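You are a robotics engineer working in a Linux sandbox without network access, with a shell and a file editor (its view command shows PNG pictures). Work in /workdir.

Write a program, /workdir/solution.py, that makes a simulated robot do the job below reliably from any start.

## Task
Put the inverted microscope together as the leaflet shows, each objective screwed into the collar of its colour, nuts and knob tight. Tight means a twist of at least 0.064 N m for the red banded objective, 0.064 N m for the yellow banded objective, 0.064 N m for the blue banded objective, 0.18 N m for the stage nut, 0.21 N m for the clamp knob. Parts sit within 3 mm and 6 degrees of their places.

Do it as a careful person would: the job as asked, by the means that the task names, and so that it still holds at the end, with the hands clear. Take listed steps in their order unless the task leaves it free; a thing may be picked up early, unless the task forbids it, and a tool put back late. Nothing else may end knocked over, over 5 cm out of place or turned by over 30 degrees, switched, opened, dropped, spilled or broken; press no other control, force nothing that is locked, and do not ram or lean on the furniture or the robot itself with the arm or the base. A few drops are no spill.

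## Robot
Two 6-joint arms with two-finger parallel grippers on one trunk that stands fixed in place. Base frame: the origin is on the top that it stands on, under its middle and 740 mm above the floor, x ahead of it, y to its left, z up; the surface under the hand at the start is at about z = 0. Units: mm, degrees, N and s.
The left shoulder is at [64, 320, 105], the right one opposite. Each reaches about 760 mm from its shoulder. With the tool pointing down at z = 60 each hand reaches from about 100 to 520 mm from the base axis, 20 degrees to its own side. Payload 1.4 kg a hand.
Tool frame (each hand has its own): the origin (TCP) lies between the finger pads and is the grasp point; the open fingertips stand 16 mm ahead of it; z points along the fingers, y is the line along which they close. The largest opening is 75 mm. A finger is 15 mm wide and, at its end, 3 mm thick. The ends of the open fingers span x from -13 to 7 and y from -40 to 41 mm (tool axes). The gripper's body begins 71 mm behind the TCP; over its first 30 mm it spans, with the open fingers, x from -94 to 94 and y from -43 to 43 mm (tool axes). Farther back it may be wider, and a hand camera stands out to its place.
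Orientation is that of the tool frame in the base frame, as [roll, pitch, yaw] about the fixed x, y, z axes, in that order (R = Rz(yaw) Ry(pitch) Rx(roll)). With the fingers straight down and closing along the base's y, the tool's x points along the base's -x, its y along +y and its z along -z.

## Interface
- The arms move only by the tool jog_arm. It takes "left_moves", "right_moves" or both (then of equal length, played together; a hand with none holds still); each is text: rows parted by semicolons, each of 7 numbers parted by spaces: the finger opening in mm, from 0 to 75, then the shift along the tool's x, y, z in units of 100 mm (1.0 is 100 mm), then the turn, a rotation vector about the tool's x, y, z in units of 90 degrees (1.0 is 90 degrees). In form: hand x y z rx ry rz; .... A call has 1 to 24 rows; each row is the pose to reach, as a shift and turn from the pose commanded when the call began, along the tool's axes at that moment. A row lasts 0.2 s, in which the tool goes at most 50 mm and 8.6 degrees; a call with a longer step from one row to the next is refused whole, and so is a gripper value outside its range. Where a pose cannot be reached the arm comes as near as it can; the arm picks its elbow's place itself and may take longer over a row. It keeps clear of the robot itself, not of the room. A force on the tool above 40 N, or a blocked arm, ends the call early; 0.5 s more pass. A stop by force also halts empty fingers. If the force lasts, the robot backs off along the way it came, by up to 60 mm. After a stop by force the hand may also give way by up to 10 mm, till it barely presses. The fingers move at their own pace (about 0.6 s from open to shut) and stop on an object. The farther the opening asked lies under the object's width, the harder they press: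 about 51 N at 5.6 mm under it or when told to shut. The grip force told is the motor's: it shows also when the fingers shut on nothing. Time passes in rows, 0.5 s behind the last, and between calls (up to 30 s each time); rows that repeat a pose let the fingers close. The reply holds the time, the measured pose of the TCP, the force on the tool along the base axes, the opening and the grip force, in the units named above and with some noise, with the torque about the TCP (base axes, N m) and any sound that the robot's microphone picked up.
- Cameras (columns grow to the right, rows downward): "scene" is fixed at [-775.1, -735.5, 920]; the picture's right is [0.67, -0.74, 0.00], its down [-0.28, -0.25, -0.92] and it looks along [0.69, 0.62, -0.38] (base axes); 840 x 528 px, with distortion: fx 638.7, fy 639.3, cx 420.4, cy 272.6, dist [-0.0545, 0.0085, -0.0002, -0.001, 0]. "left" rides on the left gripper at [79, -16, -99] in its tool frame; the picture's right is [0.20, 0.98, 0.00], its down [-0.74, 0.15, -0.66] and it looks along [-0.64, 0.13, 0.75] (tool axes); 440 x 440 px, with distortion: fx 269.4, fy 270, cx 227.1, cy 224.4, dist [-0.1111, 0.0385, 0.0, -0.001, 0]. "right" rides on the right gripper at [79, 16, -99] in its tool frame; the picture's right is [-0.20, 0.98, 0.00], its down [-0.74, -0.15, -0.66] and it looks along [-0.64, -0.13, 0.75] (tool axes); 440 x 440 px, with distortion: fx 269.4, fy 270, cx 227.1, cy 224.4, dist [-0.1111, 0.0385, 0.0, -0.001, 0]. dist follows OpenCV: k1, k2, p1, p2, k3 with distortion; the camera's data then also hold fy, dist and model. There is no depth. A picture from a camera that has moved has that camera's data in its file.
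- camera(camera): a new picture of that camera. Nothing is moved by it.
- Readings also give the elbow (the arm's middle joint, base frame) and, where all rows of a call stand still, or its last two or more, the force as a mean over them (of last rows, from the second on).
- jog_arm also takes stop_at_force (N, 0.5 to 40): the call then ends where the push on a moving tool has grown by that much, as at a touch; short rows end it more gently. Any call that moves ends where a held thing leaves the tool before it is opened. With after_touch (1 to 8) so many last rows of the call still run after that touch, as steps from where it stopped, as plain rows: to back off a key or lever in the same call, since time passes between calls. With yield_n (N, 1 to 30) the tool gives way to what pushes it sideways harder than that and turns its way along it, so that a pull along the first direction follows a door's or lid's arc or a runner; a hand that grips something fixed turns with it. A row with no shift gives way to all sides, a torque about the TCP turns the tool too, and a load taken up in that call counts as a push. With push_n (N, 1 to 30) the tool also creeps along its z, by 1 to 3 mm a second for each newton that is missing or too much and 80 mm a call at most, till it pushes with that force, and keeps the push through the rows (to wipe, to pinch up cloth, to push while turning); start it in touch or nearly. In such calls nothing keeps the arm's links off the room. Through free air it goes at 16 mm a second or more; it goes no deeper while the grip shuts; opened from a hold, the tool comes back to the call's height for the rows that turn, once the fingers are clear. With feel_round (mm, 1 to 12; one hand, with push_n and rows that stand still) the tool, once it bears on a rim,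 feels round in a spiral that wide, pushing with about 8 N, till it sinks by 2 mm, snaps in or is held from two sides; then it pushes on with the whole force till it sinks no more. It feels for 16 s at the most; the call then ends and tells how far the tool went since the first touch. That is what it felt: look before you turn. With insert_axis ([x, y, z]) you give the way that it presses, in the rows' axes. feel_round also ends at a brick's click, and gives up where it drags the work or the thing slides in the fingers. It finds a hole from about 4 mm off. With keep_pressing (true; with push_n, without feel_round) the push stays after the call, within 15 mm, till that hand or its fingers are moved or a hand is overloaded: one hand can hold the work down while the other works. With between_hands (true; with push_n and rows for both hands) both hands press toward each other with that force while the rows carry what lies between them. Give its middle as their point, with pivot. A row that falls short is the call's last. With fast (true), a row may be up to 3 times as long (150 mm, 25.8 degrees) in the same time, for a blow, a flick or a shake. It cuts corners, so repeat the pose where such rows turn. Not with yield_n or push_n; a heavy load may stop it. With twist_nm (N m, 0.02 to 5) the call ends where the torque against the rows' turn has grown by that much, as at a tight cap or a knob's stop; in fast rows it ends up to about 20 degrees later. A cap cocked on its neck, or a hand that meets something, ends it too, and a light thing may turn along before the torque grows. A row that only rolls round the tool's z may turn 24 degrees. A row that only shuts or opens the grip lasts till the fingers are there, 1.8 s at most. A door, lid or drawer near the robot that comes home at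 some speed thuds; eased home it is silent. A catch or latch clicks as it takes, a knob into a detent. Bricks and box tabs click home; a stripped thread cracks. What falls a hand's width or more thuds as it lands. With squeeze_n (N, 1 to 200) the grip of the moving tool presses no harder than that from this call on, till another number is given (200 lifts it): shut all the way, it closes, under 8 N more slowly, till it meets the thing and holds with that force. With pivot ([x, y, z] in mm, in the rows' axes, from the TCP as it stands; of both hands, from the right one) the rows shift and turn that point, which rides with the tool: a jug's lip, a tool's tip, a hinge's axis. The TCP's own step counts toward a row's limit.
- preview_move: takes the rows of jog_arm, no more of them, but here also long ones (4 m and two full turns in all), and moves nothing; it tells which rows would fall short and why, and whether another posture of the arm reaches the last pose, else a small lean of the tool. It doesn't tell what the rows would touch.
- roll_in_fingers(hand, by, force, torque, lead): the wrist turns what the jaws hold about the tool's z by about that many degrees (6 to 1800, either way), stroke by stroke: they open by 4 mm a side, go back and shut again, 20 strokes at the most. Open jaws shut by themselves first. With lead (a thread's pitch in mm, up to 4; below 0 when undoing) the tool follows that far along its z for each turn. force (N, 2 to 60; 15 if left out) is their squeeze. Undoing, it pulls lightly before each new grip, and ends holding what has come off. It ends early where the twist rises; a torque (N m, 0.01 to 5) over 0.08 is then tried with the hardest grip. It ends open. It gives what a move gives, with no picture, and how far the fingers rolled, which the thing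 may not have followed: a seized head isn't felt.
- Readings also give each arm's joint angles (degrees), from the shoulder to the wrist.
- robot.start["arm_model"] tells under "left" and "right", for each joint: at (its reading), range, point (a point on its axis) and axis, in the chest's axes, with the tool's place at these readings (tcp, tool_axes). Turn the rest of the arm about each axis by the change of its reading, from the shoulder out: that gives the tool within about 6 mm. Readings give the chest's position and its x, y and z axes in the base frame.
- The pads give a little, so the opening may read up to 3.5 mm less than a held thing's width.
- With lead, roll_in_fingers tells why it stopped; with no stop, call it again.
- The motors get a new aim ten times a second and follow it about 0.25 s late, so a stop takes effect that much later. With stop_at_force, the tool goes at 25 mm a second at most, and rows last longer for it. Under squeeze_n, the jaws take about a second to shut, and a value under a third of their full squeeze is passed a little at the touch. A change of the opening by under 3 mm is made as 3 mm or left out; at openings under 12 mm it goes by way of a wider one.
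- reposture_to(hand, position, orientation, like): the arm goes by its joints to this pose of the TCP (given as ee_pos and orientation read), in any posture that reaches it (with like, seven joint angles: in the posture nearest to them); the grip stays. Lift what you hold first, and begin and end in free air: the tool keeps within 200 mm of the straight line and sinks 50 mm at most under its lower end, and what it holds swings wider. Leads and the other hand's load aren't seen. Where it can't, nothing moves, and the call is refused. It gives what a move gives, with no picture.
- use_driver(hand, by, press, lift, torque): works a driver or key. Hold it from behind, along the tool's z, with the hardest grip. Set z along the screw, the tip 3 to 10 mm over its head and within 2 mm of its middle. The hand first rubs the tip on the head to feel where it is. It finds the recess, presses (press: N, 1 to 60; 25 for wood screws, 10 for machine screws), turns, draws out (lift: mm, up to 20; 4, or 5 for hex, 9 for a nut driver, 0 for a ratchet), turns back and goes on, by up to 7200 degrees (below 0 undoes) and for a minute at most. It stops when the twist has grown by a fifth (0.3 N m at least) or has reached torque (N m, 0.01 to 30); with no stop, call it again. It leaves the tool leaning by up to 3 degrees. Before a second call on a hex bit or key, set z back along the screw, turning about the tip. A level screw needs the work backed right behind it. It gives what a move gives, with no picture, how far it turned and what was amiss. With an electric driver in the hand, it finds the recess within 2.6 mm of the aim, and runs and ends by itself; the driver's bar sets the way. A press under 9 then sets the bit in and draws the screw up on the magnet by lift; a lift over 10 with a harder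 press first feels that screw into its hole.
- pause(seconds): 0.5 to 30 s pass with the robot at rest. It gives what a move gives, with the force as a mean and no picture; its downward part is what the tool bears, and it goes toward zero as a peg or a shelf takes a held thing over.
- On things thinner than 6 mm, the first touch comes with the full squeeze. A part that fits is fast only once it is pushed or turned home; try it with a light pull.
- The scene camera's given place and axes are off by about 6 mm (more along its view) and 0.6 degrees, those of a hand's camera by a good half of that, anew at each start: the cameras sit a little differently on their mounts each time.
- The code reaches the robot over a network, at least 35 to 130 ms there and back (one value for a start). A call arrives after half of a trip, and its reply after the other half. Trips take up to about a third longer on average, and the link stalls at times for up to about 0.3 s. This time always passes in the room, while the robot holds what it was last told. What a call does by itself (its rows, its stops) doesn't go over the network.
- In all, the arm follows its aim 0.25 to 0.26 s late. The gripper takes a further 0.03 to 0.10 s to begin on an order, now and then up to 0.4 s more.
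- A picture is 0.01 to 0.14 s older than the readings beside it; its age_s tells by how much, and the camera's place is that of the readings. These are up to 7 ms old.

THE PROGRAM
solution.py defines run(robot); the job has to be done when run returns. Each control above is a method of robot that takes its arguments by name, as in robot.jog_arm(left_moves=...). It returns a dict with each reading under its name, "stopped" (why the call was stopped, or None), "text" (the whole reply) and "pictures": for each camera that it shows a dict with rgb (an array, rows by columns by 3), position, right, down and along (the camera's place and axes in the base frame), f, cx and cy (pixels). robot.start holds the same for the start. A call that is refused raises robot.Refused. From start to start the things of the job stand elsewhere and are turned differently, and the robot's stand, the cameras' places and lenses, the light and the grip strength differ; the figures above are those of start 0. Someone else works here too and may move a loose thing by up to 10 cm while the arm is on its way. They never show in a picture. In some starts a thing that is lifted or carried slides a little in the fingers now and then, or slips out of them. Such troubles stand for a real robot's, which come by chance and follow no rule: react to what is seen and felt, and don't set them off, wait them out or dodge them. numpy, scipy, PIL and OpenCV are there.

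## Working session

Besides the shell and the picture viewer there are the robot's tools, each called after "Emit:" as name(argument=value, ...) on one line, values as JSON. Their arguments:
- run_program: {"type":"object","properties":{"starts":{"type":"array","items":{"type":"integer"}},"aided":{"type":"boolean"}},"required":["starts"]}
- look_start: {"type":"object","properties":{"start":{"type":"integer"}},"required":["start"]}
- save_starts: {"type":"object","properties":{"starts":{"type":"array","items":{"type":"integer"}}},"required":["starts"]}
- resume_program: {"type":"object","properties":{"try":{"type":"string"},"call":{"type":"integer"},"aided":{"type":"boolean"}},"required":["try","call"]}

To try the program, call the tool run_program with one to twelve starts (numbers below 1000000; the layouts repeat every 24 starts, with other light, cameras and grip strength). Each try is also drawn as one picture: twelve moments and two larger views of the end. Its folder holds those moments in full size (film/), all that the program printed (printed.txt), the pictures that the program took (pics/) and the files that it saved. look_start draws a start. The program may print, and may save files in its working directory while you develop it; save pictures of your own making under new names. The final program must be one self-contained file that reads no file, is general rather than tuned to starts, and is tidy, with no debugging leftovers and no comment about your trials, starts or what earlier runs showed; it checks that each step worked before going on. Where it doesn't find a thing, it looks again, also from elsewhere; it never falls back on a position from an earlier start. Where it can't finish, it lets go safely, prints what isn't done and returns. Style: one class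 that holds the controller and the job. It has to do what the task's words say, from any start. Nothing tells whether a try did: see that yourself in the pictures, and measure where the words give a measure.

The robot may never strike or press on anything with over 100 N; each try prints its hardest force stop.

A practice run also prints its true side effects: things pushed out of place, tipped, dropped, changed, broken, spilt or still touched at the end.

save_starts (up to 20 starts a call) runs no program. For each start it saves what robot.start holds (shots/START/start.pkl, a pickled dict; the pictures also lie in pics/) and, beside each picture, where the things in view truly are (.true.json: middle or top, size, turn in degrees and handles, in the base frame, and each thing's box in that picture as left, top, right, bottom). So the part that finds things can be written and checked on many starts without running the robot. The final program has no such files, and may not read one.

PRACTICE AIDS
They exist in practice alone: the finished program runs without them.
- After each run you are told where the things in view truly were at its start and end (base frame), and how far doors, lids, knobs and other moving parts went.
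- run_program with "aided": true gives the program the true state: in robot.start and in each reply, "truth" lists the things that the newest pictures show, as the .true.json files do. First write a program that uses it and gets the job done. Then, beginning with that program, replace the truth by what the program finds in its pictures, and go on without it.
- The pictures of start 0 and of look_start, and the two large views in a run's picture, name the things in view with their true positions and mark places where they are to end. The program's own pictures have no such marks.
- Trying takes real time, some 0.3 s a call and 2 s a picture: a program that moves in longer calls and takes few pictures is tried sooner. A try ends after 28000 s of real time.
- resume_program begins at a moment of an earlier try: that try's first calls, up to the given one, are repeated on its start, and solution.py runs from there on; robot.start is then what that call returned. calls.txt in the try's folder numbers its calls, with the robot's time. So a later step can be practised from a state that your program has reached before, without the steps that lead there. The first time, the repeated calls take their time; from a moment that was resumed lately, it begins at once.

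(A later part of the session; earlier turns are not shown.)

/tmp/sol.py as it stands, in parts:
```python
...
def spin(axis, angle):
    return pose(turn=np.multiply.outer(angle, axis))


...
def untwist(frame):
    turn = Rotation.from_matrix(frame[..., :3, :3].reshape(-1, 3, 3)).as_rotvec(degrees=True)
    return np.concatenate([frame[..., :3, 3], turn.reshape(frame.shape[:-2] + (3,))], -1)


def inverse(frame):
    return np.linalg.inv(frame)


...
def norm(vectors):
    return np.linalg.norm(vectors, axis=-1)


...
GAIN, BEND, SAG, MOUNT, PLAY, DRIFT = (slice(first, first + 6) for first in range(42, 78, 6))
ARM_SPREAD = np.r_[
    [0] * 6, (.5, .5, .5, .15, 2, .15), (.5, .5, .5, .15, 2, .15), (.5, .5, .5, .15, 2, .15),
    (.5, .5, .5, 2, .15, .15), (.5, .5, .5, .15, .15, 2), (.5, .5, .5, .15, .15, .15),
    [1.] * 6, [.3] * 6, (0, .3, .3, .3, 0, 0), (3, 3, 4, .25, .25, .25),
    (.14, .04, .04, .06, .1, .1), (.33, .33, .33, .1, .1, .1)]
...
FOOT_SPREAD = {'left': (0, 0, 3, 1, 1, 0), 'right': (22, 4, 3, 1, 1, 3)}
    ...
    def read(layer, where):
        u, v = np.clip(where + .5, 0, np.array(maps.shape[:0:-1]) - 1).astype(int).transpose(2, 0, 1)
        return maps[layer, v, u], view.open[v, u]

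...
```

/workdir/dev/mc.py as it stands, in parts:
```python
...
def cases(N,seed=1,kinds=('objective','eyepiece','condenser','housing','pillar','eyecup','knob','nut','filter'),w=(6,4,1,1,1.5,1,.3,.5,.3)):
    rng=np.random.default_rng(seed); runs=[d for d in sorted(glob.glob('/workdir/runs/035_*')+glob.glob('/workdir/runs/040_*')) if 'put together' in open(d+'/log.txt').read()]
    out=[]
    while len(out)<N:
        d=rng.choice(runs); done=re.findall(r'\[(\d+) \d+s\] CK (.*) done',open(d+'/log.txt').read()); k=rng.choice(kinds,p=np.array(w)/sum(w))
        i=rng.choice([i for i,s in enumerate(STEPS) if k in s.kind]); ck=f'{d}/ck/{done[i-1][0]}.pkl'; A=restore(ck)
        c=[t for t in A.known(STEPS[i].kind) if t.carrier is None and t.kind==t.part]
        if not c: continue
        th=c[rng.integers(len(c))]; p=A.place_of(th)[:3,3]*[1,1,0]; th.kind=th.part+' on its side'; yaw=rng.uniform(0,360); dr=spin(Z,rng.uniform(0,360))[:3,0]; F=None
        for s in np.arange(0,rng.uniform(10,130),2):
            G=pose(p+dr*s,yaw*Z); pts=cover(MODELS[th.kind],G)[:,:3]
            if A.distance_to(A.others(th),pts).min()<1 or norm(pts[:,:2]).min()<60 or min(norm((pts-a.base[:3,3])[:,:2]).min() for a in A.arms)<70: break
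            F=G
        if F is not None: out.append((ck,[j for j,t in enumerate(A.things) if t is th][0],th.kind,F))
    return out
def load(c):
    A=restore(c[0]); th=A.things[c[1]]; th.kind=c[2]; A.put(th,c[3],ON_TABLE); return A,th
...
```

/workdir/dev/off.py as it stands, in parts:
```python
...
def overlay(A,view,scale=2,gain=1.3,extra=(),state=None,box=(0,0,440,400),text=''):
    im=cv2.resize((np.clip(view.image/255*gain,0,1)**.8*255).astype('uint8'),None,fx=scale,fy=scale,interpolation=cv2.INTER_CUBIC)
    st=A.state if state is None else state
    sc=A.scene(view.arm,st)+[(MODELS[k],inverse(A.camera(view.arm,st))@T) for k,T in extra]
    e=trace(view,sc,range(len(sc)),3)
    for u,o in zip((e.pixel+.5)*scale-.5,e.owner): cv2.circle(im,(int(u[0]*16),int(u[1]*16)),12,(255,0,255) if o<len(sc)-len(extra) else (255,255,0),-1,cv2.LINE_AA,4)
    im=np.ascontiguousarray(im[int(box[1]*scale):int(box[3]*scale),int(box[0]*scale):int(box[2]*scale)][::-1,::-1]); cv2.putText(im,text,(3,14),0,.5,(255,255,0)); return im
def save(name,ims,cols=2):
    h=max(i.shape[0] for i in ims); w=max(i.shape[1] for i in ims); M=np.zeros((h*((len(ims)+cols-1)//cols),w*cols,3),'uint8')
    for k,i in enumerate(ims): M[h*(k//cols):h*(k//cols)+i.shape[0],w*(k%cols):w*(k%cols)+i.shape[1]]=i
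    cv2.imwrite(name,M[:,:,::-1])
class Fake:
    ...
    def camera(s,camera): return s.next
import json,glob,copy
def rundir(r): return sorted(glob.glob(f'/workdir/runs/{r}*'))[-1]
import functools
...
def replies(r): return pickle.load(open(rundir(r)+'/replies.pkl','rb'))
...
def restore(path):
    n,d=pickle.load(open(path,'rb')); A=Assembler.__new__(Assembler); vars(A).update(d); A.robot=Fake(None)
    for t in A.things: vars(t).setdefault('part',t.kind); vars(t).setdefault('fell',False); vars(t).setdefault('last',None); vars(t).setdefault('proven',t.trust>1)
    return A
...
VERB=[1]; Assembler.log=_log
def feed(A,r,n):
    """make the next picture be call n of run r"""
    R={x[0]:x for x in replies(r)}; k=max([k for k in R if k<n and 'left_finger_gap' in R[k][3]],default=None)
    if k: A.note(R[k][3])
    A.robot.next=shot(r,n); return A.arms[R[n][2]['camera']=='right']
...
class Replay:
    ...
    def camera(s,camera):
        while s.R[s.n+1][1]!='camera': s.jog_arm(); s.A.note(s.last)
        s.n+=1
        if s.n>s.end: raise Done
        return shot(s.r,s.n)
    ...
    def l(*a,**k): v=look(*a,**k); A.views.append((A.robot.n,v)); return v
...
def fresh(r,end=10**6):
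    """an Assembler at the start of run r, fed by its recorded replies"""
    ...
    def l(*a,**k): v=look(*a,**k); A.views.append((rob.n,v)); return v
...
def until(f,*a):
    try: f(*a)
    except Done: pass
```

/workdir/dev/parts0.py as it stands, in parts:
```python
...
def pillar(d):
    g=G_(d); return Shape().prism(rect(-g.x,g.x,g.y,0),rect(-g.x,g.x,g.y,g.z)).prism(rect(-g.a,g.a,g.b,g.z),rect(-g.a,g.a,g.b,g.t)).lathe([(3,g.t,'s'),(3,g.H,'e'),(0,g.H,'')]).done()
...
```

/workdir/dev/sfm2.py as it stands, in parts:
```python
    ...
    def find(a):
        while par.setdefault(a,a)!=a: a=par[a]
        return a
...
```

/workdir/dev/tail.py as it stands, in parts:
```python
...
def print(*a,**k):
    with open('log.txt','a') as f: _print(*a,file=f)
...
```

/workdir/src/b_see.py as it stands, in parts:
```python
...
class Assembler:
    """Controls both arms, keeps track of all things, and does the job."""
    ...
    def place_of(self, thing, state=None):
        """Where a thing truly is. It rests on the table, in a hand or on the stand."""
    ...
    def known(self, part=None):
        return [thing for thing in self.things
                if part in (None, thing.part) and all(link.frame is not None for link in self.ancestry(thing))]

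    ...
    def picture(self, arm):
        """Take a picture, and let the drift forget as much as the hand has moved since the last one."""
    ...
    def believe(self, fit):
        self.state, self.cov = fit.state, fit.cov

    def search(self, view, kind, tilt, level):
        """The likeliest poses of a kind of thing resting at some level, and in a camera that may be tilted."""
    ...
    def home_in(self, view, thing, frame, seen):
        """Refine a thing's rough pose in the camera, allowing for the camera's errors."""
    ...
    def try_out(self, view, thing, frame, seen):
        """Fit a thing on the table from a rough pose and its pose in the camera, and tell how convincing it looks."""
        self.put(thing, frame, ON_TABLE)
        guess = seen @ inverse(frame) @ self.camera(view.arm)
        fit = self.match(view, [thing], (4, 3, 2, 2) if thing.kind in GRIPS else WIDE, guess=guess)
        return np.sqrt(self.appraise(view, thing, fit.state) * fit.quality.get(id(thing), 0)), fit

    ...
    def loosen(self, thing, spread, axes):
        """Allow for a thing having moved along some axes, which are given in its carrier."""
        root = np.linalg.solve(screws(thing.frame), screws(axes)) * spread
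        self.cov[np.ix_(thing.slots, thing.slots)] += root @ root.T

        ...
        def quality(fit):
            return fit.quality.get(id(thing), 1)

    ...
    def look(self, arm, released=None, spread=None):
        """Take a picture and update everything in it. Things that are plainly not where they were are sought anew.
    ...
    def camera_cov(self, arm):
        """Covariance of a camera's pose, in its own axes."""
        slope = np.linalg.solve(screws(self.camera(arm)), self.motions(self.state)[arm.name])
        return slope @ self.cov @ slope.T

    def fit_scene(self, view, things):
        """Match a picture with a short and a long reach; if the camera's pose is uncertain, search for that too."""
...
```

```bash
cd /workdir/dev; cat > u2.py <<'EOF'
from off import *
import re
VERB[0]=0
def lg(A,*w):
    if w[0]=='FOUND' and w[1] in('stand','leaflet') or w[0]=='forget': print('   ',A.robot.n,w[0],w[1],*( [round(w[2],2),w[3]] if len(w)>2 else []))
Assembler.log=lg
for r in sys.argv[1:]:
    t=time.process_time(); print(r)
    # feed the survey's recorded pictures without moving
    R=replies(r); end=int(re.search(r'\[(\d+) \d+s\] CK survey',open(rundir(r)+'/log.txt').read()).group(1))
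    A=fresh(r,8); until(A.survey); A.robot=Fake(None)
    cams=[x[0] for x in R if x[1]=='camera' and 8<x[0]<=end]
    for k,n in enumerate(cams[:12]):
        A.robot.n=n; arm=feed(A,r,n); A.searching=A.searching or k>=7; A.look(arm)
        if A.known('stand') and A.known('leaflet'): break
    print('   looks',k+1,'of',len(cams),'cpu',round(time.process_time()-t))
EOF
export OMP_NUM_THREADS=1 OPENBLAS_NUM_THREADS=1
(python3 u2.py 040_start33 040_start36 040_start24 040_start25 040_start26 040_start27 035_start3 035_start4 035_start5 035_start11 035_start13 > /tmp/a.txt 2>&1 &
sleep 2; python3 u2.py 040_start28 040_start30 040_start31 040_start32 040_start34 040_start38 035_start15 035_start16 035_start17 035_start18 035_start19 > /tmp/b.txt 2>&1; wait); cat /tmp/a.txt /tmp/b.txt
```

```text
040_start33
    9 FOUND stand 0.72 [271.46 266.86   0.   -94.3 ]
    9 FOUND leaflet 0.81 [506.64 258.32   0.     0.54]
   looks 1 of 23 cpu 14
040_start36
    9 FOUND stand 0.67 [279.15 284.37   0.   -84.45]
    11 FOUND leaflet 0.87 [484.7  293.1   -0.    -4.73]
   looks 2 of 152 cpu 15
040_start24
    9 FOUND stand 0.81 [331.08 275.51   0.   -84.16]
    9 FOUND leaflet 0.9 [490.01 261.59   0.01  -3.71]
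   looks 1 of 14 cpu 12
040_start25
    9 FOUND stand 0.77 [343.98 298.58   0.   -78.36]
    9 FOUND leaflet 0.91 [499.7  305.37   0.01   3.  ]
   looks 1 of 10 cpu 11
040_start26
    9 FOUND stand 0.77 [312.1  291.12  -0.   -72.07]
    9 FOUND leaflet 0.86 [485.57 361.1    0.01   1.39]
   looks 1 of 9 cpu 11
040_start27
    9 FOUND stand 0.78 [ 295.56  290.76    0.   -100.84]
    9 FOUND leaflet 0.88 [503.88 255.83   0.01   2.03]
   looks 1 of 10 cpu 11
035_start3
    9 FOUND stand 0.75 [ 296.4   290.64    0.   -100.79]
    9 FOUND leaflet 0.86 [504.16 255.     0.01   2.24]
   looks 1 of 9 cpu 10
035_start4
    9 FOUND stand 0.7 [243.47 279.81   0.   -89.11]
    9 FOUND leaflet 0.82 [506.99 296.31   0.01   2.09]
   looks 1 of 15 cpu 11
035_start5
    9 FOUND stand 0.72 [288.58 282.79   0.   -91.24]
    9 FOUND leaflet 0.81 [490.13 239.77   0.01  -4.24]
   looks 1 of 8 cpu 11
035_start11
    9 FOUND stand 0.7 [246.94 281.83   0.   -89.31]
    9 FOUND leaflet 0.8 [488.47 239.93   0.    -2.2 ]
   looks 1 of 10 cpu 10
035_start13
    9 FOUND stand 0.75 [329.66 267.59   0.   -89.38]
    9 FOUND leaflet 0.87 [506.59 265.16   0.01  -1.25]
   looks 1 of 9 cpu 11
040_start28
    9 FOUND stand 0.71 [243.33 280.5    0.   -88.65]
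    9 FOUND leaflet 0.8 [506.59 293.48   0.     1.51]
   looks 1 of 11 cpu 9
040_start30
    9 FOUND stand 0.71 [251.51 281.34   0.   -94.78]
    9 FOUND leaflet 0.81 [503.68 245.99  -0.     0.26]
   looks 1 of 13 cpu 9
040_start31
    9 FOUND stand 0.67 [252.66 286.74  -0.   -81.67]
    11 FOUND leaflet 0.9 [487.96 314.77   0.01  -1.5 ]
   looks 2 of 18 cpu 13
040_start32
    9 FOUND stand 0.79 [ 296.54  292.37    0.   -112.46]
    9 FOUND leaflet 0.89 [497.55 197.02  -0.    -0.79]
   looks 1 of 9 cpu 11
040_start34
    9 FOUND stand 0.73 [331.73 304.62   0.   -79.58]
    9 FOUND leaflet 0.87 [486.13 298.01   0.01   1.3 ]
   looks 1 of 9 cpu 11
040_start38
    9 FOUND stand 0.78 [308.9  276.24   0.   -86.5 ]
    9 FOUND leaflet 0.89 [497.74 245.17  -0.     0.78]
   looks 1 of 14 cpu 11
035_start15
    9 FOUND stand 0.79 [344.81 298.78   0.   -85.18]
    9 FOUND leaflet 0.91 [506.38 281.51  -0.    -0.45]
   looks 1 of 22 cpu 11
035_start16
    9 FOUND stand 0.75 [302.92 300.49   0.   -90.65]
    9 FOUND leaflet 0.86 [486.25 309.19   0.01  -1.19]
   looks 1 of 13 cpu 10
035_start17
    9 FOUND stand 0.68 [252.26 277.74  -0.   -83.83]
    11 FOUND leaflet 0.88 [485.89 282.6   -0.01  -1.41]
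   looks 2 of 14 cpu 14
035_start18
    9 FOUND stand 0.78 [322.86 270.11   0.   -84.55]
    9 FOUND leaflet 0.88 [501.3  253.16   0.     3.35]
   looks 1 of 9 cpu 12
035_start19
    9 FOUND stand 0.77 [315.93 264.68   0.   -86.94]
    9 FOUND leaflet 0.86 [504.35 325.79   0.01  -1.81]
   looks 1 of 14 cpu 11
```

```bash
cd /workdir; awk -F'[][ ]' '$2>=405 && $2<=445' runs/040_start26/log.txt | cut -c1-260; ls runs/040_start26/ck | sort -n | tr '\n' ' '
```

```text
[406 917s] look left 76/85 s13 dish66 pillar81
[407 920s] gripped 34.0 35 [1.98 1.32 0.33 1.16 0.06 2.32] 6.4
[409 922s] look left 90/108 s1 dish69 pillar65
[409 922s] in hand [ 1.2   0.06  0.69  0.01  0.06 -0.  ] 34.0 [-0.4 -0.5 -0.9]
[409 922s] travel left [[-73.  35.  66.  55.  -3.   0.] [-36.   7.  84.  66.  -4.   5.] [ -3. -15. 107.  65.   1.  -7.]] 9 [24.09 16.2 ] 20
[412 931s] look left 429/525 s5 plate81 nut67 nut64 ring70 dish48 condenser71 housing78
[412 931s] CK culture dish brought
[414 934s] far culture dish 0.54 0.7 0.21 0.32 [-0.02  0.31 -0.77  2.8   1.2  -0.06]
[414 934s] look left 434/530 s3 plate78 nut62 nut66 ring60 dish57 condenser73 housing78
[414 934s] lined [-1.62 -0.32  9.99 -3.18  0.37  0.  ]
[415 938s]   above [ 0.36 -0.32  7.7  -0.29 -0.03 -0.  ] [0.  1.  0.9]
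[416 940s] pecked [0. 0. 0.] [-0.47 -0.02  0.76 -0.09 -0.07  0.  ] [1.5 0.4 0.7]
[417 942s] pressed [-0.12  0.49 -0.78  0.3  -0.16  0.  ] [ 1.2 -0.9  4.1] [ 0.67 -0.75  0.83 -0.07  0.26  0.24]
[418 942s] look left 383/472 s8 plate74 nut61 nut60 ring61 dish69 condenser73 housing76
[418 942s] seen [-0.15  1.19 -0.31  0.35  0.06 -0.  ]
[422 946s] look left 31/35 s0 dish70
[422 946s] inspected [-0.11 -0.   -0.5  -0.   -0.05  0.  ] 0.7
[422 946s] CK culture dish done
[422 946s] relay lamp pillar [ 221.61 -125.28    0.     -0.     -0.   -148.1 ] inf 22.9
[422 946s] plan lamp pillar right cost 46.01 pitch 28 width 32 [ 29.   1. 105.  53. -19.  41.]
[422 946s] travel left [[ -3. -19. 110.  62.   2.  -7.] [ 93. -14.  92.  76.   1.  -4.]] 1 [21.18 45.  ] 20
[423 960s] travel right [[-30. -13.  93.  78.   0.  -0.] [ -8.  -9. 105.  72.  34. -69.]] 1 [45. 45.] 20
[425 965s] look right 251/340 s8 nosepiece59 blue58 plate66 nut32 pillar51 arm85 filter74
[425 965s] travel right [[ -8.  -9. 105.  72.  33. -68.] [ 37.  -0.  91.  77.  -4.  25.] [ 44.  25.  74.  70.  -3.  20.]] 68 [45.   37.22] 20
[428 975s] look right 127/177 s7 pillar28 arm70 filter42
[428 975s] travel right [[ 45.  24.  75.  69.  -3.  20.] [ 47.  17.  74.  72.  -4.  23.] [ 34.   1.  77.  83. -26.  66.] [ 27.   5.  80.  72. -17.  42.]] 52 [34.71 15.31] 20
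[432 984s] look right 144/215 s19 pillar46 arm80
[434 990s] look right 204/328 s10 pillar37 arm78
[434 990s] forget lamp pillar
[434 990s] CK TROUBLE the lamp pillar is not where it was
[437 995s] travel right [[ 27.   2.  96.  58. -17.  42.] [-30. -12.  91.  77.  -1.   3.]] 1 [-35.43  35.48] 20
[438 998s] travel left [[ 94. -14.  92.  77.   1.  -4.] [-35.   7.  75.  71.  -2.  -1.]] 1 [37.72 32.95] 20
[441 1004s] look left 128/154 s2 arm73 filter61
[441 1004s] travel left [[-34.   8.  74.  71.  -2.  -1.] [-40.   3.  81.  61.  -6.   4.]] 1 [33.36 38.5 ] 20
[443 1009s] look left 108/130 s2 arm76 filter59
[443 1009s] travel left [[-40.   3.  81.  61.  -6.   4.] [-55. -12.  93.  78.   4. -19.]] 1 [35.62 28.86] 20
[445 1014s] look left 226/270 s5 nosepiece59 plate72 nut69 arm79 filter70
[445 1014s] travel left [[-55. -12.  93.  78.   4. -19.] [-41.   0.  82.  76.   6. -22.]] 1 [29.24 28.72] 20
28.pkl 41.pkl 52.pkl 65.pkl 74.pkl 99.pkl 103.pkl 116.pkl 125.pkl 154.pkl 158.pkl 172.pkl 181.pkl 205.pkl 209.pkl 221.pkl 234.pkl 246.pkl 256.pkl 300.pkl 304.pkl 316.pkl 326.pkl 375.pkl 379.pkl 391.pkl 401.pkl 412.pkl 422.pkl 434.pkl 459.pkl 478.pkl 505.pkl 512.pkl 522.pkl 529.pkl 545.pkl 557.pkl 569.pkl 582.pkl 596.pkl 606.pkl 671.pkl 675.pkl 688.pkl 707.pkl 721.pkl 731.pkl 745.pkl 756.pkl 768.pkl 781.pkl 791.pkl 805.pkl 818.pkl 829.pkl 842.pkl 854.pkl 
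```

```bash
cd /workdir; grep -nE "CK TROUBLE|Not done|put together|forget" runs/040_start28/log.txt | head -20; awk -F'[][ ]' '$2>=335 && $2<=372' runs/040_start28/log.txt | cut -c1-220
```

```text
23:[15 38s] forget clamp knob
45:[31 81s] forget clamp knob
292:[327 738s] forget stage nut
293:[327 738s] CK TROUBLE the stage nut is not where it was
328:[363 806s] forget stage nut
329:[363 806s] CK TROUBLE the stage nut is not where it was
382:[424 960s] CK TROUBLE the stage nut 2 cannot be found
434:[478 1092s] CK TROUBLE the stage nut 2 cannot be found
486:[531 1212s] CK TROUBLE the stage nut 2 cannot be found
538:[583 1315s] CK TROUBLE the stage nut 2 cannot be found
590:[636 1416s] CK TROUBLE the stage nut 2 cannot be found
642:[688 1520s] CK TROUBLE the stage nut 2 cannot be found
645:Not done: stage nut 2, dish ring, culture dish, lamp pillar, lamp arm, clamp knob, condenser, light filter, lamp housing, eyepiece 1, eyepiece 2, eyecup 1, eyecup 2.
[336 753s] look left 112/127 s1 nut68 arm80
[338 757s] look left 124/130 s2 nut77 arm86
[341 762s] gripped 24.4 26 [ 0.77  0.51 -0.98  0.03  0.05  0.41] 52.7
[343 764s] look left 113/120 s2 nut81 arm81
[343 764s] in hand [ 1.06  0.11 -1.09 -0.06 -0.06  0.04] 24.4 [-0.1 -0.4 -1.4]
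[343 764s] travel left [[-30.  20.  90.  54.  11. -37.] [-35. -35. 118.  77.  -0.  -6.]] 1 [21.45 15.49] 20
[345 769s] look left 374/445 s10 nosepiece67 plate68 nut58 nut65 dish82 pillar82 arm84
[345 769s] CK stage nut 2 brought
[347 771s] look left 357/428 s2 nosepiece69 plate69 nut52 nut68 dish77 pillar81 arm81
[347 771s] lined [-0.45 -1.47 18.54 -0.4   0.16  0.  ]
[348 774s]   above [-0.47 -2.83 14.26 -0.55  0.22 -0.  ] [0.5 0.2 0.8]
[349 776s] pecked [ 0. -0.  0.] [-0.05 -0.71  6.38  0.11  0.18 -0.  ] [0.7 0.3 0.1]
[350 776s] look left 365/432 s3 nosepiece63 plate65 nut53 nut62 dish78 pillar85 arm85
[350 776s] seen [-0.18 -0.18  6.23  0.22  0.22 -0.  ]
[354 780s] look left 47/56 s1 nut71
[354 780s] inspected [ 0.19 -0.04  6.24  0.    0.02  0.  ] 0.71
[354 780s] CK stage nut 2 on thread
[354 780s] strokes right 163.75 pitch 50 stroke 60
[354 780s] travel left [[-35. -35. 117.  78.   0.  -6.] [ 93. -14.  93.  80.   1.  -4.]] 1 [18.2 45. ] 20
[355 786s] travel right [[-30. -13.  93.  78.   1.  -0.] [ 68.  23.  53.  67.  10. -13.]] 1 [45. 45.] 20
[357 792s] look right 456/521 s2 stand88 nosepiece53 plate79 nut57 nut71 housing79 eyepiece65 eyecup78
[357 792s] travel right [[ 68.  23.  53.  67.  10. -13.] [ 75.  27.  50.  66.  11. -18.]] 1 [45.   26.15] 20
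[359 798s] look right 544/635 s3 stand80 nosepiece46 yellow38 blue61 plate84 nut59 nut72 housing76 eyepiece75 eyepiece65 eyecup73
[359 798s] travel right [[ 75.  27.  51.  66.  11. -18.] [ 67.  45.  37.  71.  45. -59.]] 1 [30.38 29.14] 20
[361 803s] look right 264/374 s3 nosepiece50 blue61 plate58 nut42
[363 806s] look right 335/467 s7 stand76 nosepiece48 yellow52 blue71 plate56 nut41
[363 806s] forget stage nut
[363 806s] CK TROUBLE the stage nut is not where it was
[366 811s] travel right [[ 66.  48.  30.  75.  46. -60.] [-31. -14.  93.  77.   0.  -3.]] 1 [38.29 45.  ] 20
[368 818s] travel left [[ 93. -14.  93.  79.   1.  -4.] [ 90. -26. 129.  70. -16.  61.]] 1 [45.  41.5] 20
[370 822s] look left 200/240 s6 knob82 condenser70 eyepiece77 eyecup71 eyecup76
[370 822s] travel left [[ 90. -26. 129.  70. -15.  61.] [ 48. -25. 113.  65. -16.  50.] [-50.  18.  84.  53. -13.  20.]] 12 [42.65 45.  ] 20
```

```bash
cd /workdir/dev; cat > u3.py <<'EOF'
from off import *
r='040_start26'
A=restore(f'{rundir(r)}/ck/422.pkl')
ims=[]
for n in (425,428,432,434):
    arm=feed(A,r,n); v=A.picture(arm); things=[t for t in A.known() if t.kind!='leaflet']
    print(n,'cam spread',np.sqrt(np.diag(A.camera_cov(arm))))
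    fit=A.fit_scene(v,things)
    def show(tag,fit): print('  ',tag,f'{fit.agreed:.0f}/{fit.expected:.0f} s{fit.surprise:.0f}',[(t.kind[-7:],round(fit.quality[id(t)],2),round(fit.extent[id(t)])) for t in things if fit.extent.get(id(t),0)>8], untwist(inverse(A.camera(arm))@A.camera(arm,fit.state)))
    show('plain',fit)
    cov=A.cov.copy()
    for k,tt in ((.25,2),(.25,0),(0,2),(.5,3)):
        sp=np.r_[FOOT_SPREAD[arm.name],ARM_SPREAD[6:]]*k; sp[MOUNT]=0
        A.cov[arm.slots,arm.slots]+=sp**2
        for t in things:
            if t.carrier is None: A.loosen(t,(tt,tt,0,0,0,tt/2),t.frame)
        show(f'k{k} t{tt}',A.fit_scene(v,things)); A.cov=cov.copy()
    A.believe(fit); ims.append(overlay(A,v,1.6))
save('/workdir/v/a.png',ims,2)
EOF
python3 u3.py
```

```text
425 cam spread [20.85 12.98 18.01  2.58  3.4   3.73]
   plain 256/340 s8 [('stand', np.float64(0.84), 56), ('sepiece', np.float64(0.74), 15), ('jective', np.float64(0.94), 16), ('e plate', np.float64(0.87), 29), ('age nut', np.float64(0.36), 13), (' pillar', np.float64(0.55), 127), ('amp arm', np.float64(0.92), 56), (' filter', np.float64(0.93), 28)] [ 8.44 -3.6  -3.39  1.13  1.52 -0.63]
   k0.25 t2 276/334 s15 [('stand', np.float64(0.86), 56), ('sepiece', np.float64(0.74), 15), ('jective', np.float64(0.94), 16), ('e plate', np.float64(0.84), 30), ('age nut', np.float64(0.29), 13), (' pillar', np.float64(0.74), 125), ('amp arm', np.float64(0.92), 51), (' filter', np.float64(0.97), 28)] [ 8.59 -1.85 -1.72  1.53  1.46 -0.21]
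   k0.25 t0 253/339 s8 [('stand', np.float64(0.83), 56), ('sepiece', np.float64(0.74), 15), ('jective', np.float64(0.94), 16), ('e plate', np.float64(0.87), 29), ('age nut', np.float64(0.36), 13), (' pillar', np.float64(0.54), 126), ('amp arm', np.float64(0.92), 56), (' filter', np.float64(0.89), 28)] [ 8.56 -3.5  -3.52  1.14  1.51 -0.63]
   k0 t2 275/334 s16 [('stand', np.float64(0.86), 56), ('sepiece', np.float64(0.74), 15), ('jective', np.float64(0.94), 16), ('e plate', np.float64(0.84), 30), ('age nut', np.float64(0.29), 13), (' pillar', np.float64(0.73), 124), ('amp arm', np.float64(0.94), 52), (' filter', np.float64(0.97), 28)] [ 8.72 -1.73 -1.97  1.54  1.43 -0.22]
   k0.5 t3 275/332 s9 [('stand', np.float64(0.86), 56), ('sepiece', np.float64(0.74), 15), ('jective', np.float64(0.94), 16), ('e plate', np.float64(0.84), 30), ('age nut', np.float64(0.29), 13), (' pillar', np.float64(0.74), 123), ('amp arm', np.float64(0.92), 52), (' filter', np.float64(0.97), 28)] [ 9.23 -1.69 -2.49  1.56  1.35 -0.19]
428 cam spread [7.64 5.76 4.68 1.22 0.99 1.11]
   plain 149/236 s6 [('stand', np.float64(0.75), 15), (' pillar', np.float64(0.34), 58), ('amp arm', np.float64(0.81), 126), (' filter', np.float64(0.36), 37)] [-8.49  4.26  3.3   0.36  0.05 -1.93]
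   k0.25 t2 176/232 s5 [('stand', np.float64(0.88), 12), (' pillar', np.float64(0.37), 55), ('amp arm', np.float64(0.87), 129), (' filter', np.float64(0.83), 36)] [-9.04  5.37  5.91  0.58 -0.17 -1.68]
   k0.25 t0 174/234 s4 [('stand', np.float64(0.86), 12), (' pillar', np.float64(0.35), 57), ('amp arm', np.float64(0.85), 128), (' filter', np.float64(0.86), 36)] [-7.89  5.9   6.79  0.72 -0.41 -1.79]
   k0 t2 162/235 s10 [('stand', np.float64(0.84), 15), (' pillar', np.float64(0.36), 57), ('amp arm', np.float64(0.87), 126), (' filter', np.float64(0.46), 36)] [-10.13   5.11   3.75   0.61   0.34  -1.54]
   k0.5 t3 176/233 s5 [('stand', np.float64(0.83), 12), (' pillar', np.float64(0.4), 57), ('amp arm', np.float64(0.86), 128), (' filter', np.float64(0.84), 36)] [-10.79   4.6    5.27   0.42   0.14  -1.68]
432 cam spread [1.3  1.02 1.36 0.3  0.35 0.37]
   plain 141/216 s13 [(' pillar', np.float64(0.41), 110), ('amp arm', np.float64(0.9), 106)] [0.39 0.31 0.91 0.65 0.11 0.54]
   k0.25 t2 173/226 s16 [(' pillar', np.float64(0.62), 119), ('amp arm', np.float64(0.91), 107)] [ 0.81  2.01  1.27  0.84  0.77 -0.66]
   k0.25 t0 147/219 s4 [(' pillar', np.float64(0.42), 113), ('amp arm', np.float64(0.93), 106)] [-0.15 -1.38  1.39  0.45  0.21  0.63]
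   k0 t2 160/215 s11 [(' pillar', np.float64(0.57), 108), ('amp arm', np.float64(0.92), 106)] [0.36 0.06 0.4  0.54 0.08 0.03]
   k0.5 t3 168/228 s11 [(' pillar', np.float64(0.58), 121), ('amp arm', np.float64(0.91), 107)] [ 0.15  2.54  1.47  0.97  1.17 -0.86]
434 cam spread [1.21 0.9  1.15 0.24 0.26 0.29]
   plain 194/326 s14 [(' pillar', np.float64(0.42), 185), ('amp arm', np.float64(0.82), 141)] [ 0.95  1.6   1.1   0.43 -0.15 -0.27]
   k0.25 t2 240/332 s6 [(' pillar', np.float64(0.57), 189), ('amp arm', np.float64(0.91), 143)] [ 0.87  2.45  2.55  0.68 -0.14 -0.78]
   k0.25 t0 218/330 s8 [(' pillar', np.float64(0.46), 187), ('amp arm', np.float64(0.92), 143)] [ 3.39  2.17  2.28  0.65 -0.62 -0.53]
   k0 t2 215/326 s13 [(' pillar', np.float64(0.48), 185), ('amp arm', np.float64(0.88), 141)] [-0.08  0.99 -0.2   0.46 -0.28 -0.43]
   k0.5 t3 242/333 s2 [(' pillar', np.float64(0.58), 190), ('amp arm', np.float64(0.91), 143)] [ 0.97  2.73  2.79  0.78 -0.12 -0.8 ]
```

View /workdir/v/a.png

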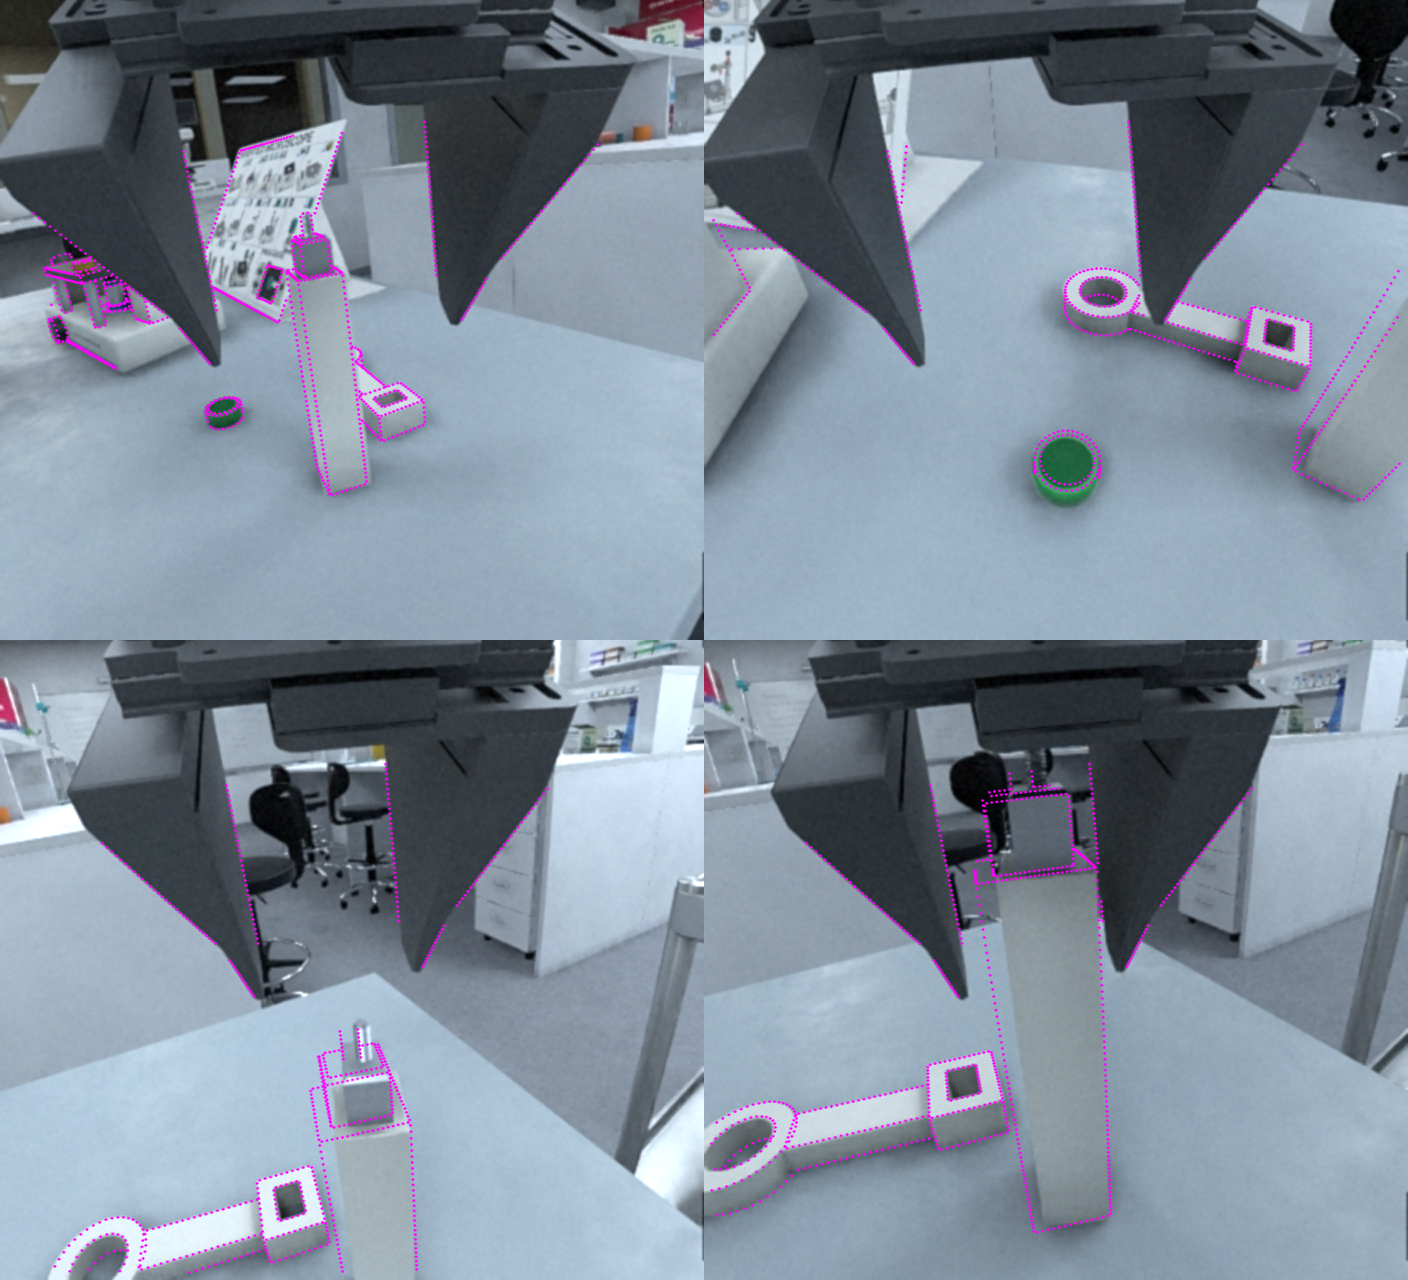

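```bash
cd /workdir/dev; cat > u4.py <<'EOF'
from off import *
import re
for r in sorted(os.listdir('/workdir/runs')):
    if r[:3] not in ('035','040'): continue
    s=int(r.split('start')[1])%24
    tr={}
    for f in glob.glob(f'/workdir/shots/{s}/**/*.true.json',recursive=True):
        d=json.load(open(f)); d=d['things'] if isinstance(d,dict) and 'things' in d else d
        for t in (d if isinstance(d,list) else []): tr[t['name']]=t
    if r=='035_start11': print([ (k,{a:b for a,b in v.items() if a!='box'}) for k,v in tr.items() if 'pillar' in k or 'stand' in k])
    log=open(rundir(r)+'/log.txt').read(); end=int(re.search(r'\[(\d+) \d+s\] CK survey',log).group(1))
    A=restore(f'{rundir(r)}/ck/{end}.pkl'); P=A.known('lamp pillar')
    m=[int(x) for x in re.findall(r'pillar(\d+)',log[:log.find('plan lamp pillar') if 'plan lamp pillar' in log else None])]
    g=re.findall(r'plan lamp pillar.*?gripped (\S+) (\S+)',log,re.S)
    print(r,P and untwist(A.place_of(P[0]))[[0,1,5]],[v.get('turn',v.get('turn_deg')) for k,v in tr.items() if 'pillar' in k],'merits',m[:6],int(np.median(m)),g)
EOF
python3 u4.py
```

```text
[('microscope stand', {'name': 'microscope stand', 'centre': [245.0, 291.0, 66.0], 'size': [298.0, 178.0, 132.0], 'yaw': -88.0, 'tilt': 0, 'foot_top_z': [0.0, 132.0]}), ('lamp pillar', {'name': 'lamp pillar', 'centre': [374.0, -154.0, 91.0], 'size': [26.0, 32.0, 181.0], 'yaw': -103.0, 'tilt': 0, 'foot_top_z': [0.0, 181.0]})]
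035_start11 [ 377.12 -156.88   77.99] [None] merits [73, 79, 69, 81, 82, 69] 77 [('31.9', '32')]
035_start13 [ 350.43 -115.04   88.58] [None] merits [77, 73, 68, 78, 76, 66] 78 [('25.5', '26')]
035_start15 [319.5  -80.36  94.09] [None] merits [81, 74, 88, 74, 78, 86] 79 [('25.7', '26')]
035_start16 [ 354.3  -119.03  120.3 ] [None] merits [85, 62, 80, 82, 71, 77] 76 [('31.6', '32'), ('25.7', '26')]
035_start17 [ 356.92 -136.48  116.21] [None] merits [26, 83, 75, 85, 83, 82] 79 [('31.6', '32')]
035_start18 [371.12 -45.84 102.37] [None] merits [77, 79, 78, 76, 77, 79] 77 [('25.5', '26')]
035_start19 [ 379.06 -168.76  100.89] [None] merits [84, 74, 71, 87, 78, 87] 78 [('31.8', '32')]
035_start3 [ 357.1  -167.68   75.87] [None] merits [74, 78, 72, 80, 80] 78 []
035_start4 [ 359.12 -167.86   78.48] [None] merits [78, 79, 74, 80, 79, 79] 78 [('31.6', '32')]
035_start5 [ 379.11 -166.55   79.04] [None] merits [87, 81, 85, 77, 87, 90] 85 [('31.6', '32'), ('31.6', '32')]
040_start24 [324.86 -23.28 126.66] [None] merits [84, 81, 76, 82, 83, 76] 78 [('31.6', '32')]
040_start25 [377.02 -64.86  90.21] [None] merits [73, 73, 87, 76, 76, 73] 73 [('25.7', '26')]
040_start26 [ 369.98 -162.6   -15.01] [None] merits [66, 76, 67, 72, 57, 63] 67 [('31.6', '32'), ('31.6', '32'), ('25.6', '26')]
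040_start27 [ 365.24 -158.72  165.62] [None] merits [78, 54, 78, 31, 81, 79] 75 [('31.7', '32')]
040_start28 [ 351.77 -163.77   78.02] [None] merits [80, 74, 82, 81, 85, 83] 81 []
040_start30 [ 343.15 -179.48   85.29] [None] merits [82, 69, 82, 83, 82, 84] 82 [('31.7', '32')]
040_start31 [373.23 -36.09  97.8 ] [None] merits [72, 83, 77, 75] 76 []
040_start32 [344.   -33.36  97.58] [None] merits [79, 82, 79, 87, 80, 82] 79 [('25.7', '26')]
040_start33 [ 351.79 -170.51   95.34] [None] merits [77, 71, 80, 78, 82, 87] 79 []
040_start34 [322.47 -33.12  88.97] [None] merits [83, 49, 79, 77, 78, 69] 77 [('25.7', '26')]
040_start36 [364.95 -82.54 103.65] [None] merits [82, 83, 46, 77, 73, 80] 76 []
040_start38 [ 337.76 -154.26  111.08] [None] merits [64, 78, 62, 74, 88, 71] 74 [('31.6', '32')]
```

```bash
cd /workdir/dev; cat > u5.py <<'EOF'
from off import *
import re
VERB[0]=0
for r in sys.argv[1:]:
    log=open(rundir(r)+'/log.txt').read(); end=int(re.search(r'\[(\d+) \d+s\] CK survey',log).group(1))
    stop=re.search(r'plan lamp pillar.*?\[(\d+) \d+s\] gripped',log,re.S); stop=int(stop.group(1)) if stop else 400
    L=[(int(a),int(b)) for a,b in re.findall(r'\[(\d+) \d+s\] look .*?pillar(\d+)',log) if int(a)<stop]
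    if r=='040_start26': L=[l for l in L if l[0]<=434]
    cks=sorted(int(f[:-4]) for f in os.listdir(rundir(r)+'/ck')); out=[]
    for n,m in L[:3]+L[3:-3:6]+L[-3:]:
        ck=max([c for c in cks if c<=n],default=end); A=restore(f'{rundir(r)}/ck/{ck}.pkl')
        if not A.known('lamp pillar'): continue
        arm=feed(A,r,n); 
        if arm.held: continue
        v=A.picture(arm); A.believe(A.fit_scene(v,[t for t in A.known() if t.kind not in('leaflet','lamp pillar')])); P=A.known('lamp pillar')[0]; here=A.place_of(P); ms=[]
        for turn in (0,90):
            f=here@spin(Z,turn); ms.append(A.try_out(v,P,f,A.home_in(v,P,f,inverse(A.camera(arm))@f))[0])
        out.append(f'{m}|{100*ms[0]:.0f}/{100*ms[1]:.0f}@{norm((here-A.camera(arm))[:3,3]):.0f}')
    print(r,*out)
EOF
export OMP_NUM_THREADS=1 OPENBLAS_NUM_THREADS=1
(python3 u5.py 040_start26 040_start24 040_start25 040_start27 035_start3 035_start4 035_start5 035_start11 035_start13 > /tmp/a.txt 2>&1 &
sleep 2; python3 u5.py 040_start28 040_start30 040_start32 040_start34 040_start38 035_start15 035_start16 035_start17 035_start18 035_start19 > /tmp/b.txt 2>&1; wait); cat /tmp/a.txt /tmp/b.txt
```

```text
040_start26 66|65/76@401 76|76/70@453 67|71/79@623 28|68/75@268 46|56/89@291
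040_start24 84|84/72@331 81|81/44@452 76|77/55@315 82|86/78@290 89|90/64@198 75|76/49@138 91|89/81@183 75|75/45@255 63|69/62@186
040_start25 73|71/65@344 73|77/64@331 87|88/21@271 73|71/65@312 67|76/57@199 76|76/46@270 74|72/61@206
040_start27 78|75/81@534 54|77/81@360 78|69/84@338 31|49/82@341 74|66/87@260
035_start3 74|70/73@540 78|77/74@374 72|72/51@346 72|72/51@346 80|80/78@508 80|79/71@352
035_start4 78|77/71@496 79|79/73@308 74|75/67@530 81|81/66@291 74|81/48@266 71|73/16@192
035_start5 87|86/80@450 81|86/76@308 85|85/80@363 77|77/72@340 73|78/68@289 69|75/46@253 61|65/48@186
035_start11 73|72/60@386 79|74/80@360 69|77/73@299 81|84/74@347 76|79/70@267 59|64/57@199 76|75/50@291 70|74/44@263 61|74/36@190
035_start13 77|74/71@359 73|74/68@425 68|74/67@306 85|87/67@137 80|79/77@268 70|80/49@254 76|73/68@191
040_start28 80|78/68@506 74|83/70@300 69|70/58@354 74|83/69@443 84|85/79@306
040_start30 82|82/58@428 69|70/68@389 82|22/14@386 91|93/65@285 83|83/52@307 87|86/51@262 69|73/48@202
040_start32 79|81/52@435 82|84/56@313 79|82/39@316 87|88/55@290 72|82/65@222 73|72/50@258 76|57/49@197
040_start34 83|84/70@373 49|41/34@421 77|83/66@208 60|74/60@147 85|84/77@186 81|82/50@276 80|80/37@198
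040_start38 64|64/67@414 78|78/73@498 62|62/61@312 74|73/60@315 74|73/71@216 79|78/45@257 75|74/13@189
035_start15 81|80/71@390 74|85/60@355 88|87/64@395 74|69/28@283 71|77/78@325 73|76/71@207 74|80/52@259 74|74/53@197
035_start16 85|90/36@393 62|56/44@451 80|76/61@367 82|85/77@284 75|72/34@224 73|78/50@269 79|79/39@195
035_start17 26|0/0@378 83|85/69@330 75|18/37@306 85|86/79@330 80|80/68@247 79|83/51@264 75|75/14@191
035_start18 77|78/66@400 79|80/63@401 78|79/53@350 76|75/53@274 69|70/41@253 76|75/43@194
035_start19 84|86/71@491 74|72/64@564 71|68/69@346 87|87/82@481 76|72/69@261 76|77/75@285 78|82/57@256 72|68/39@183
```

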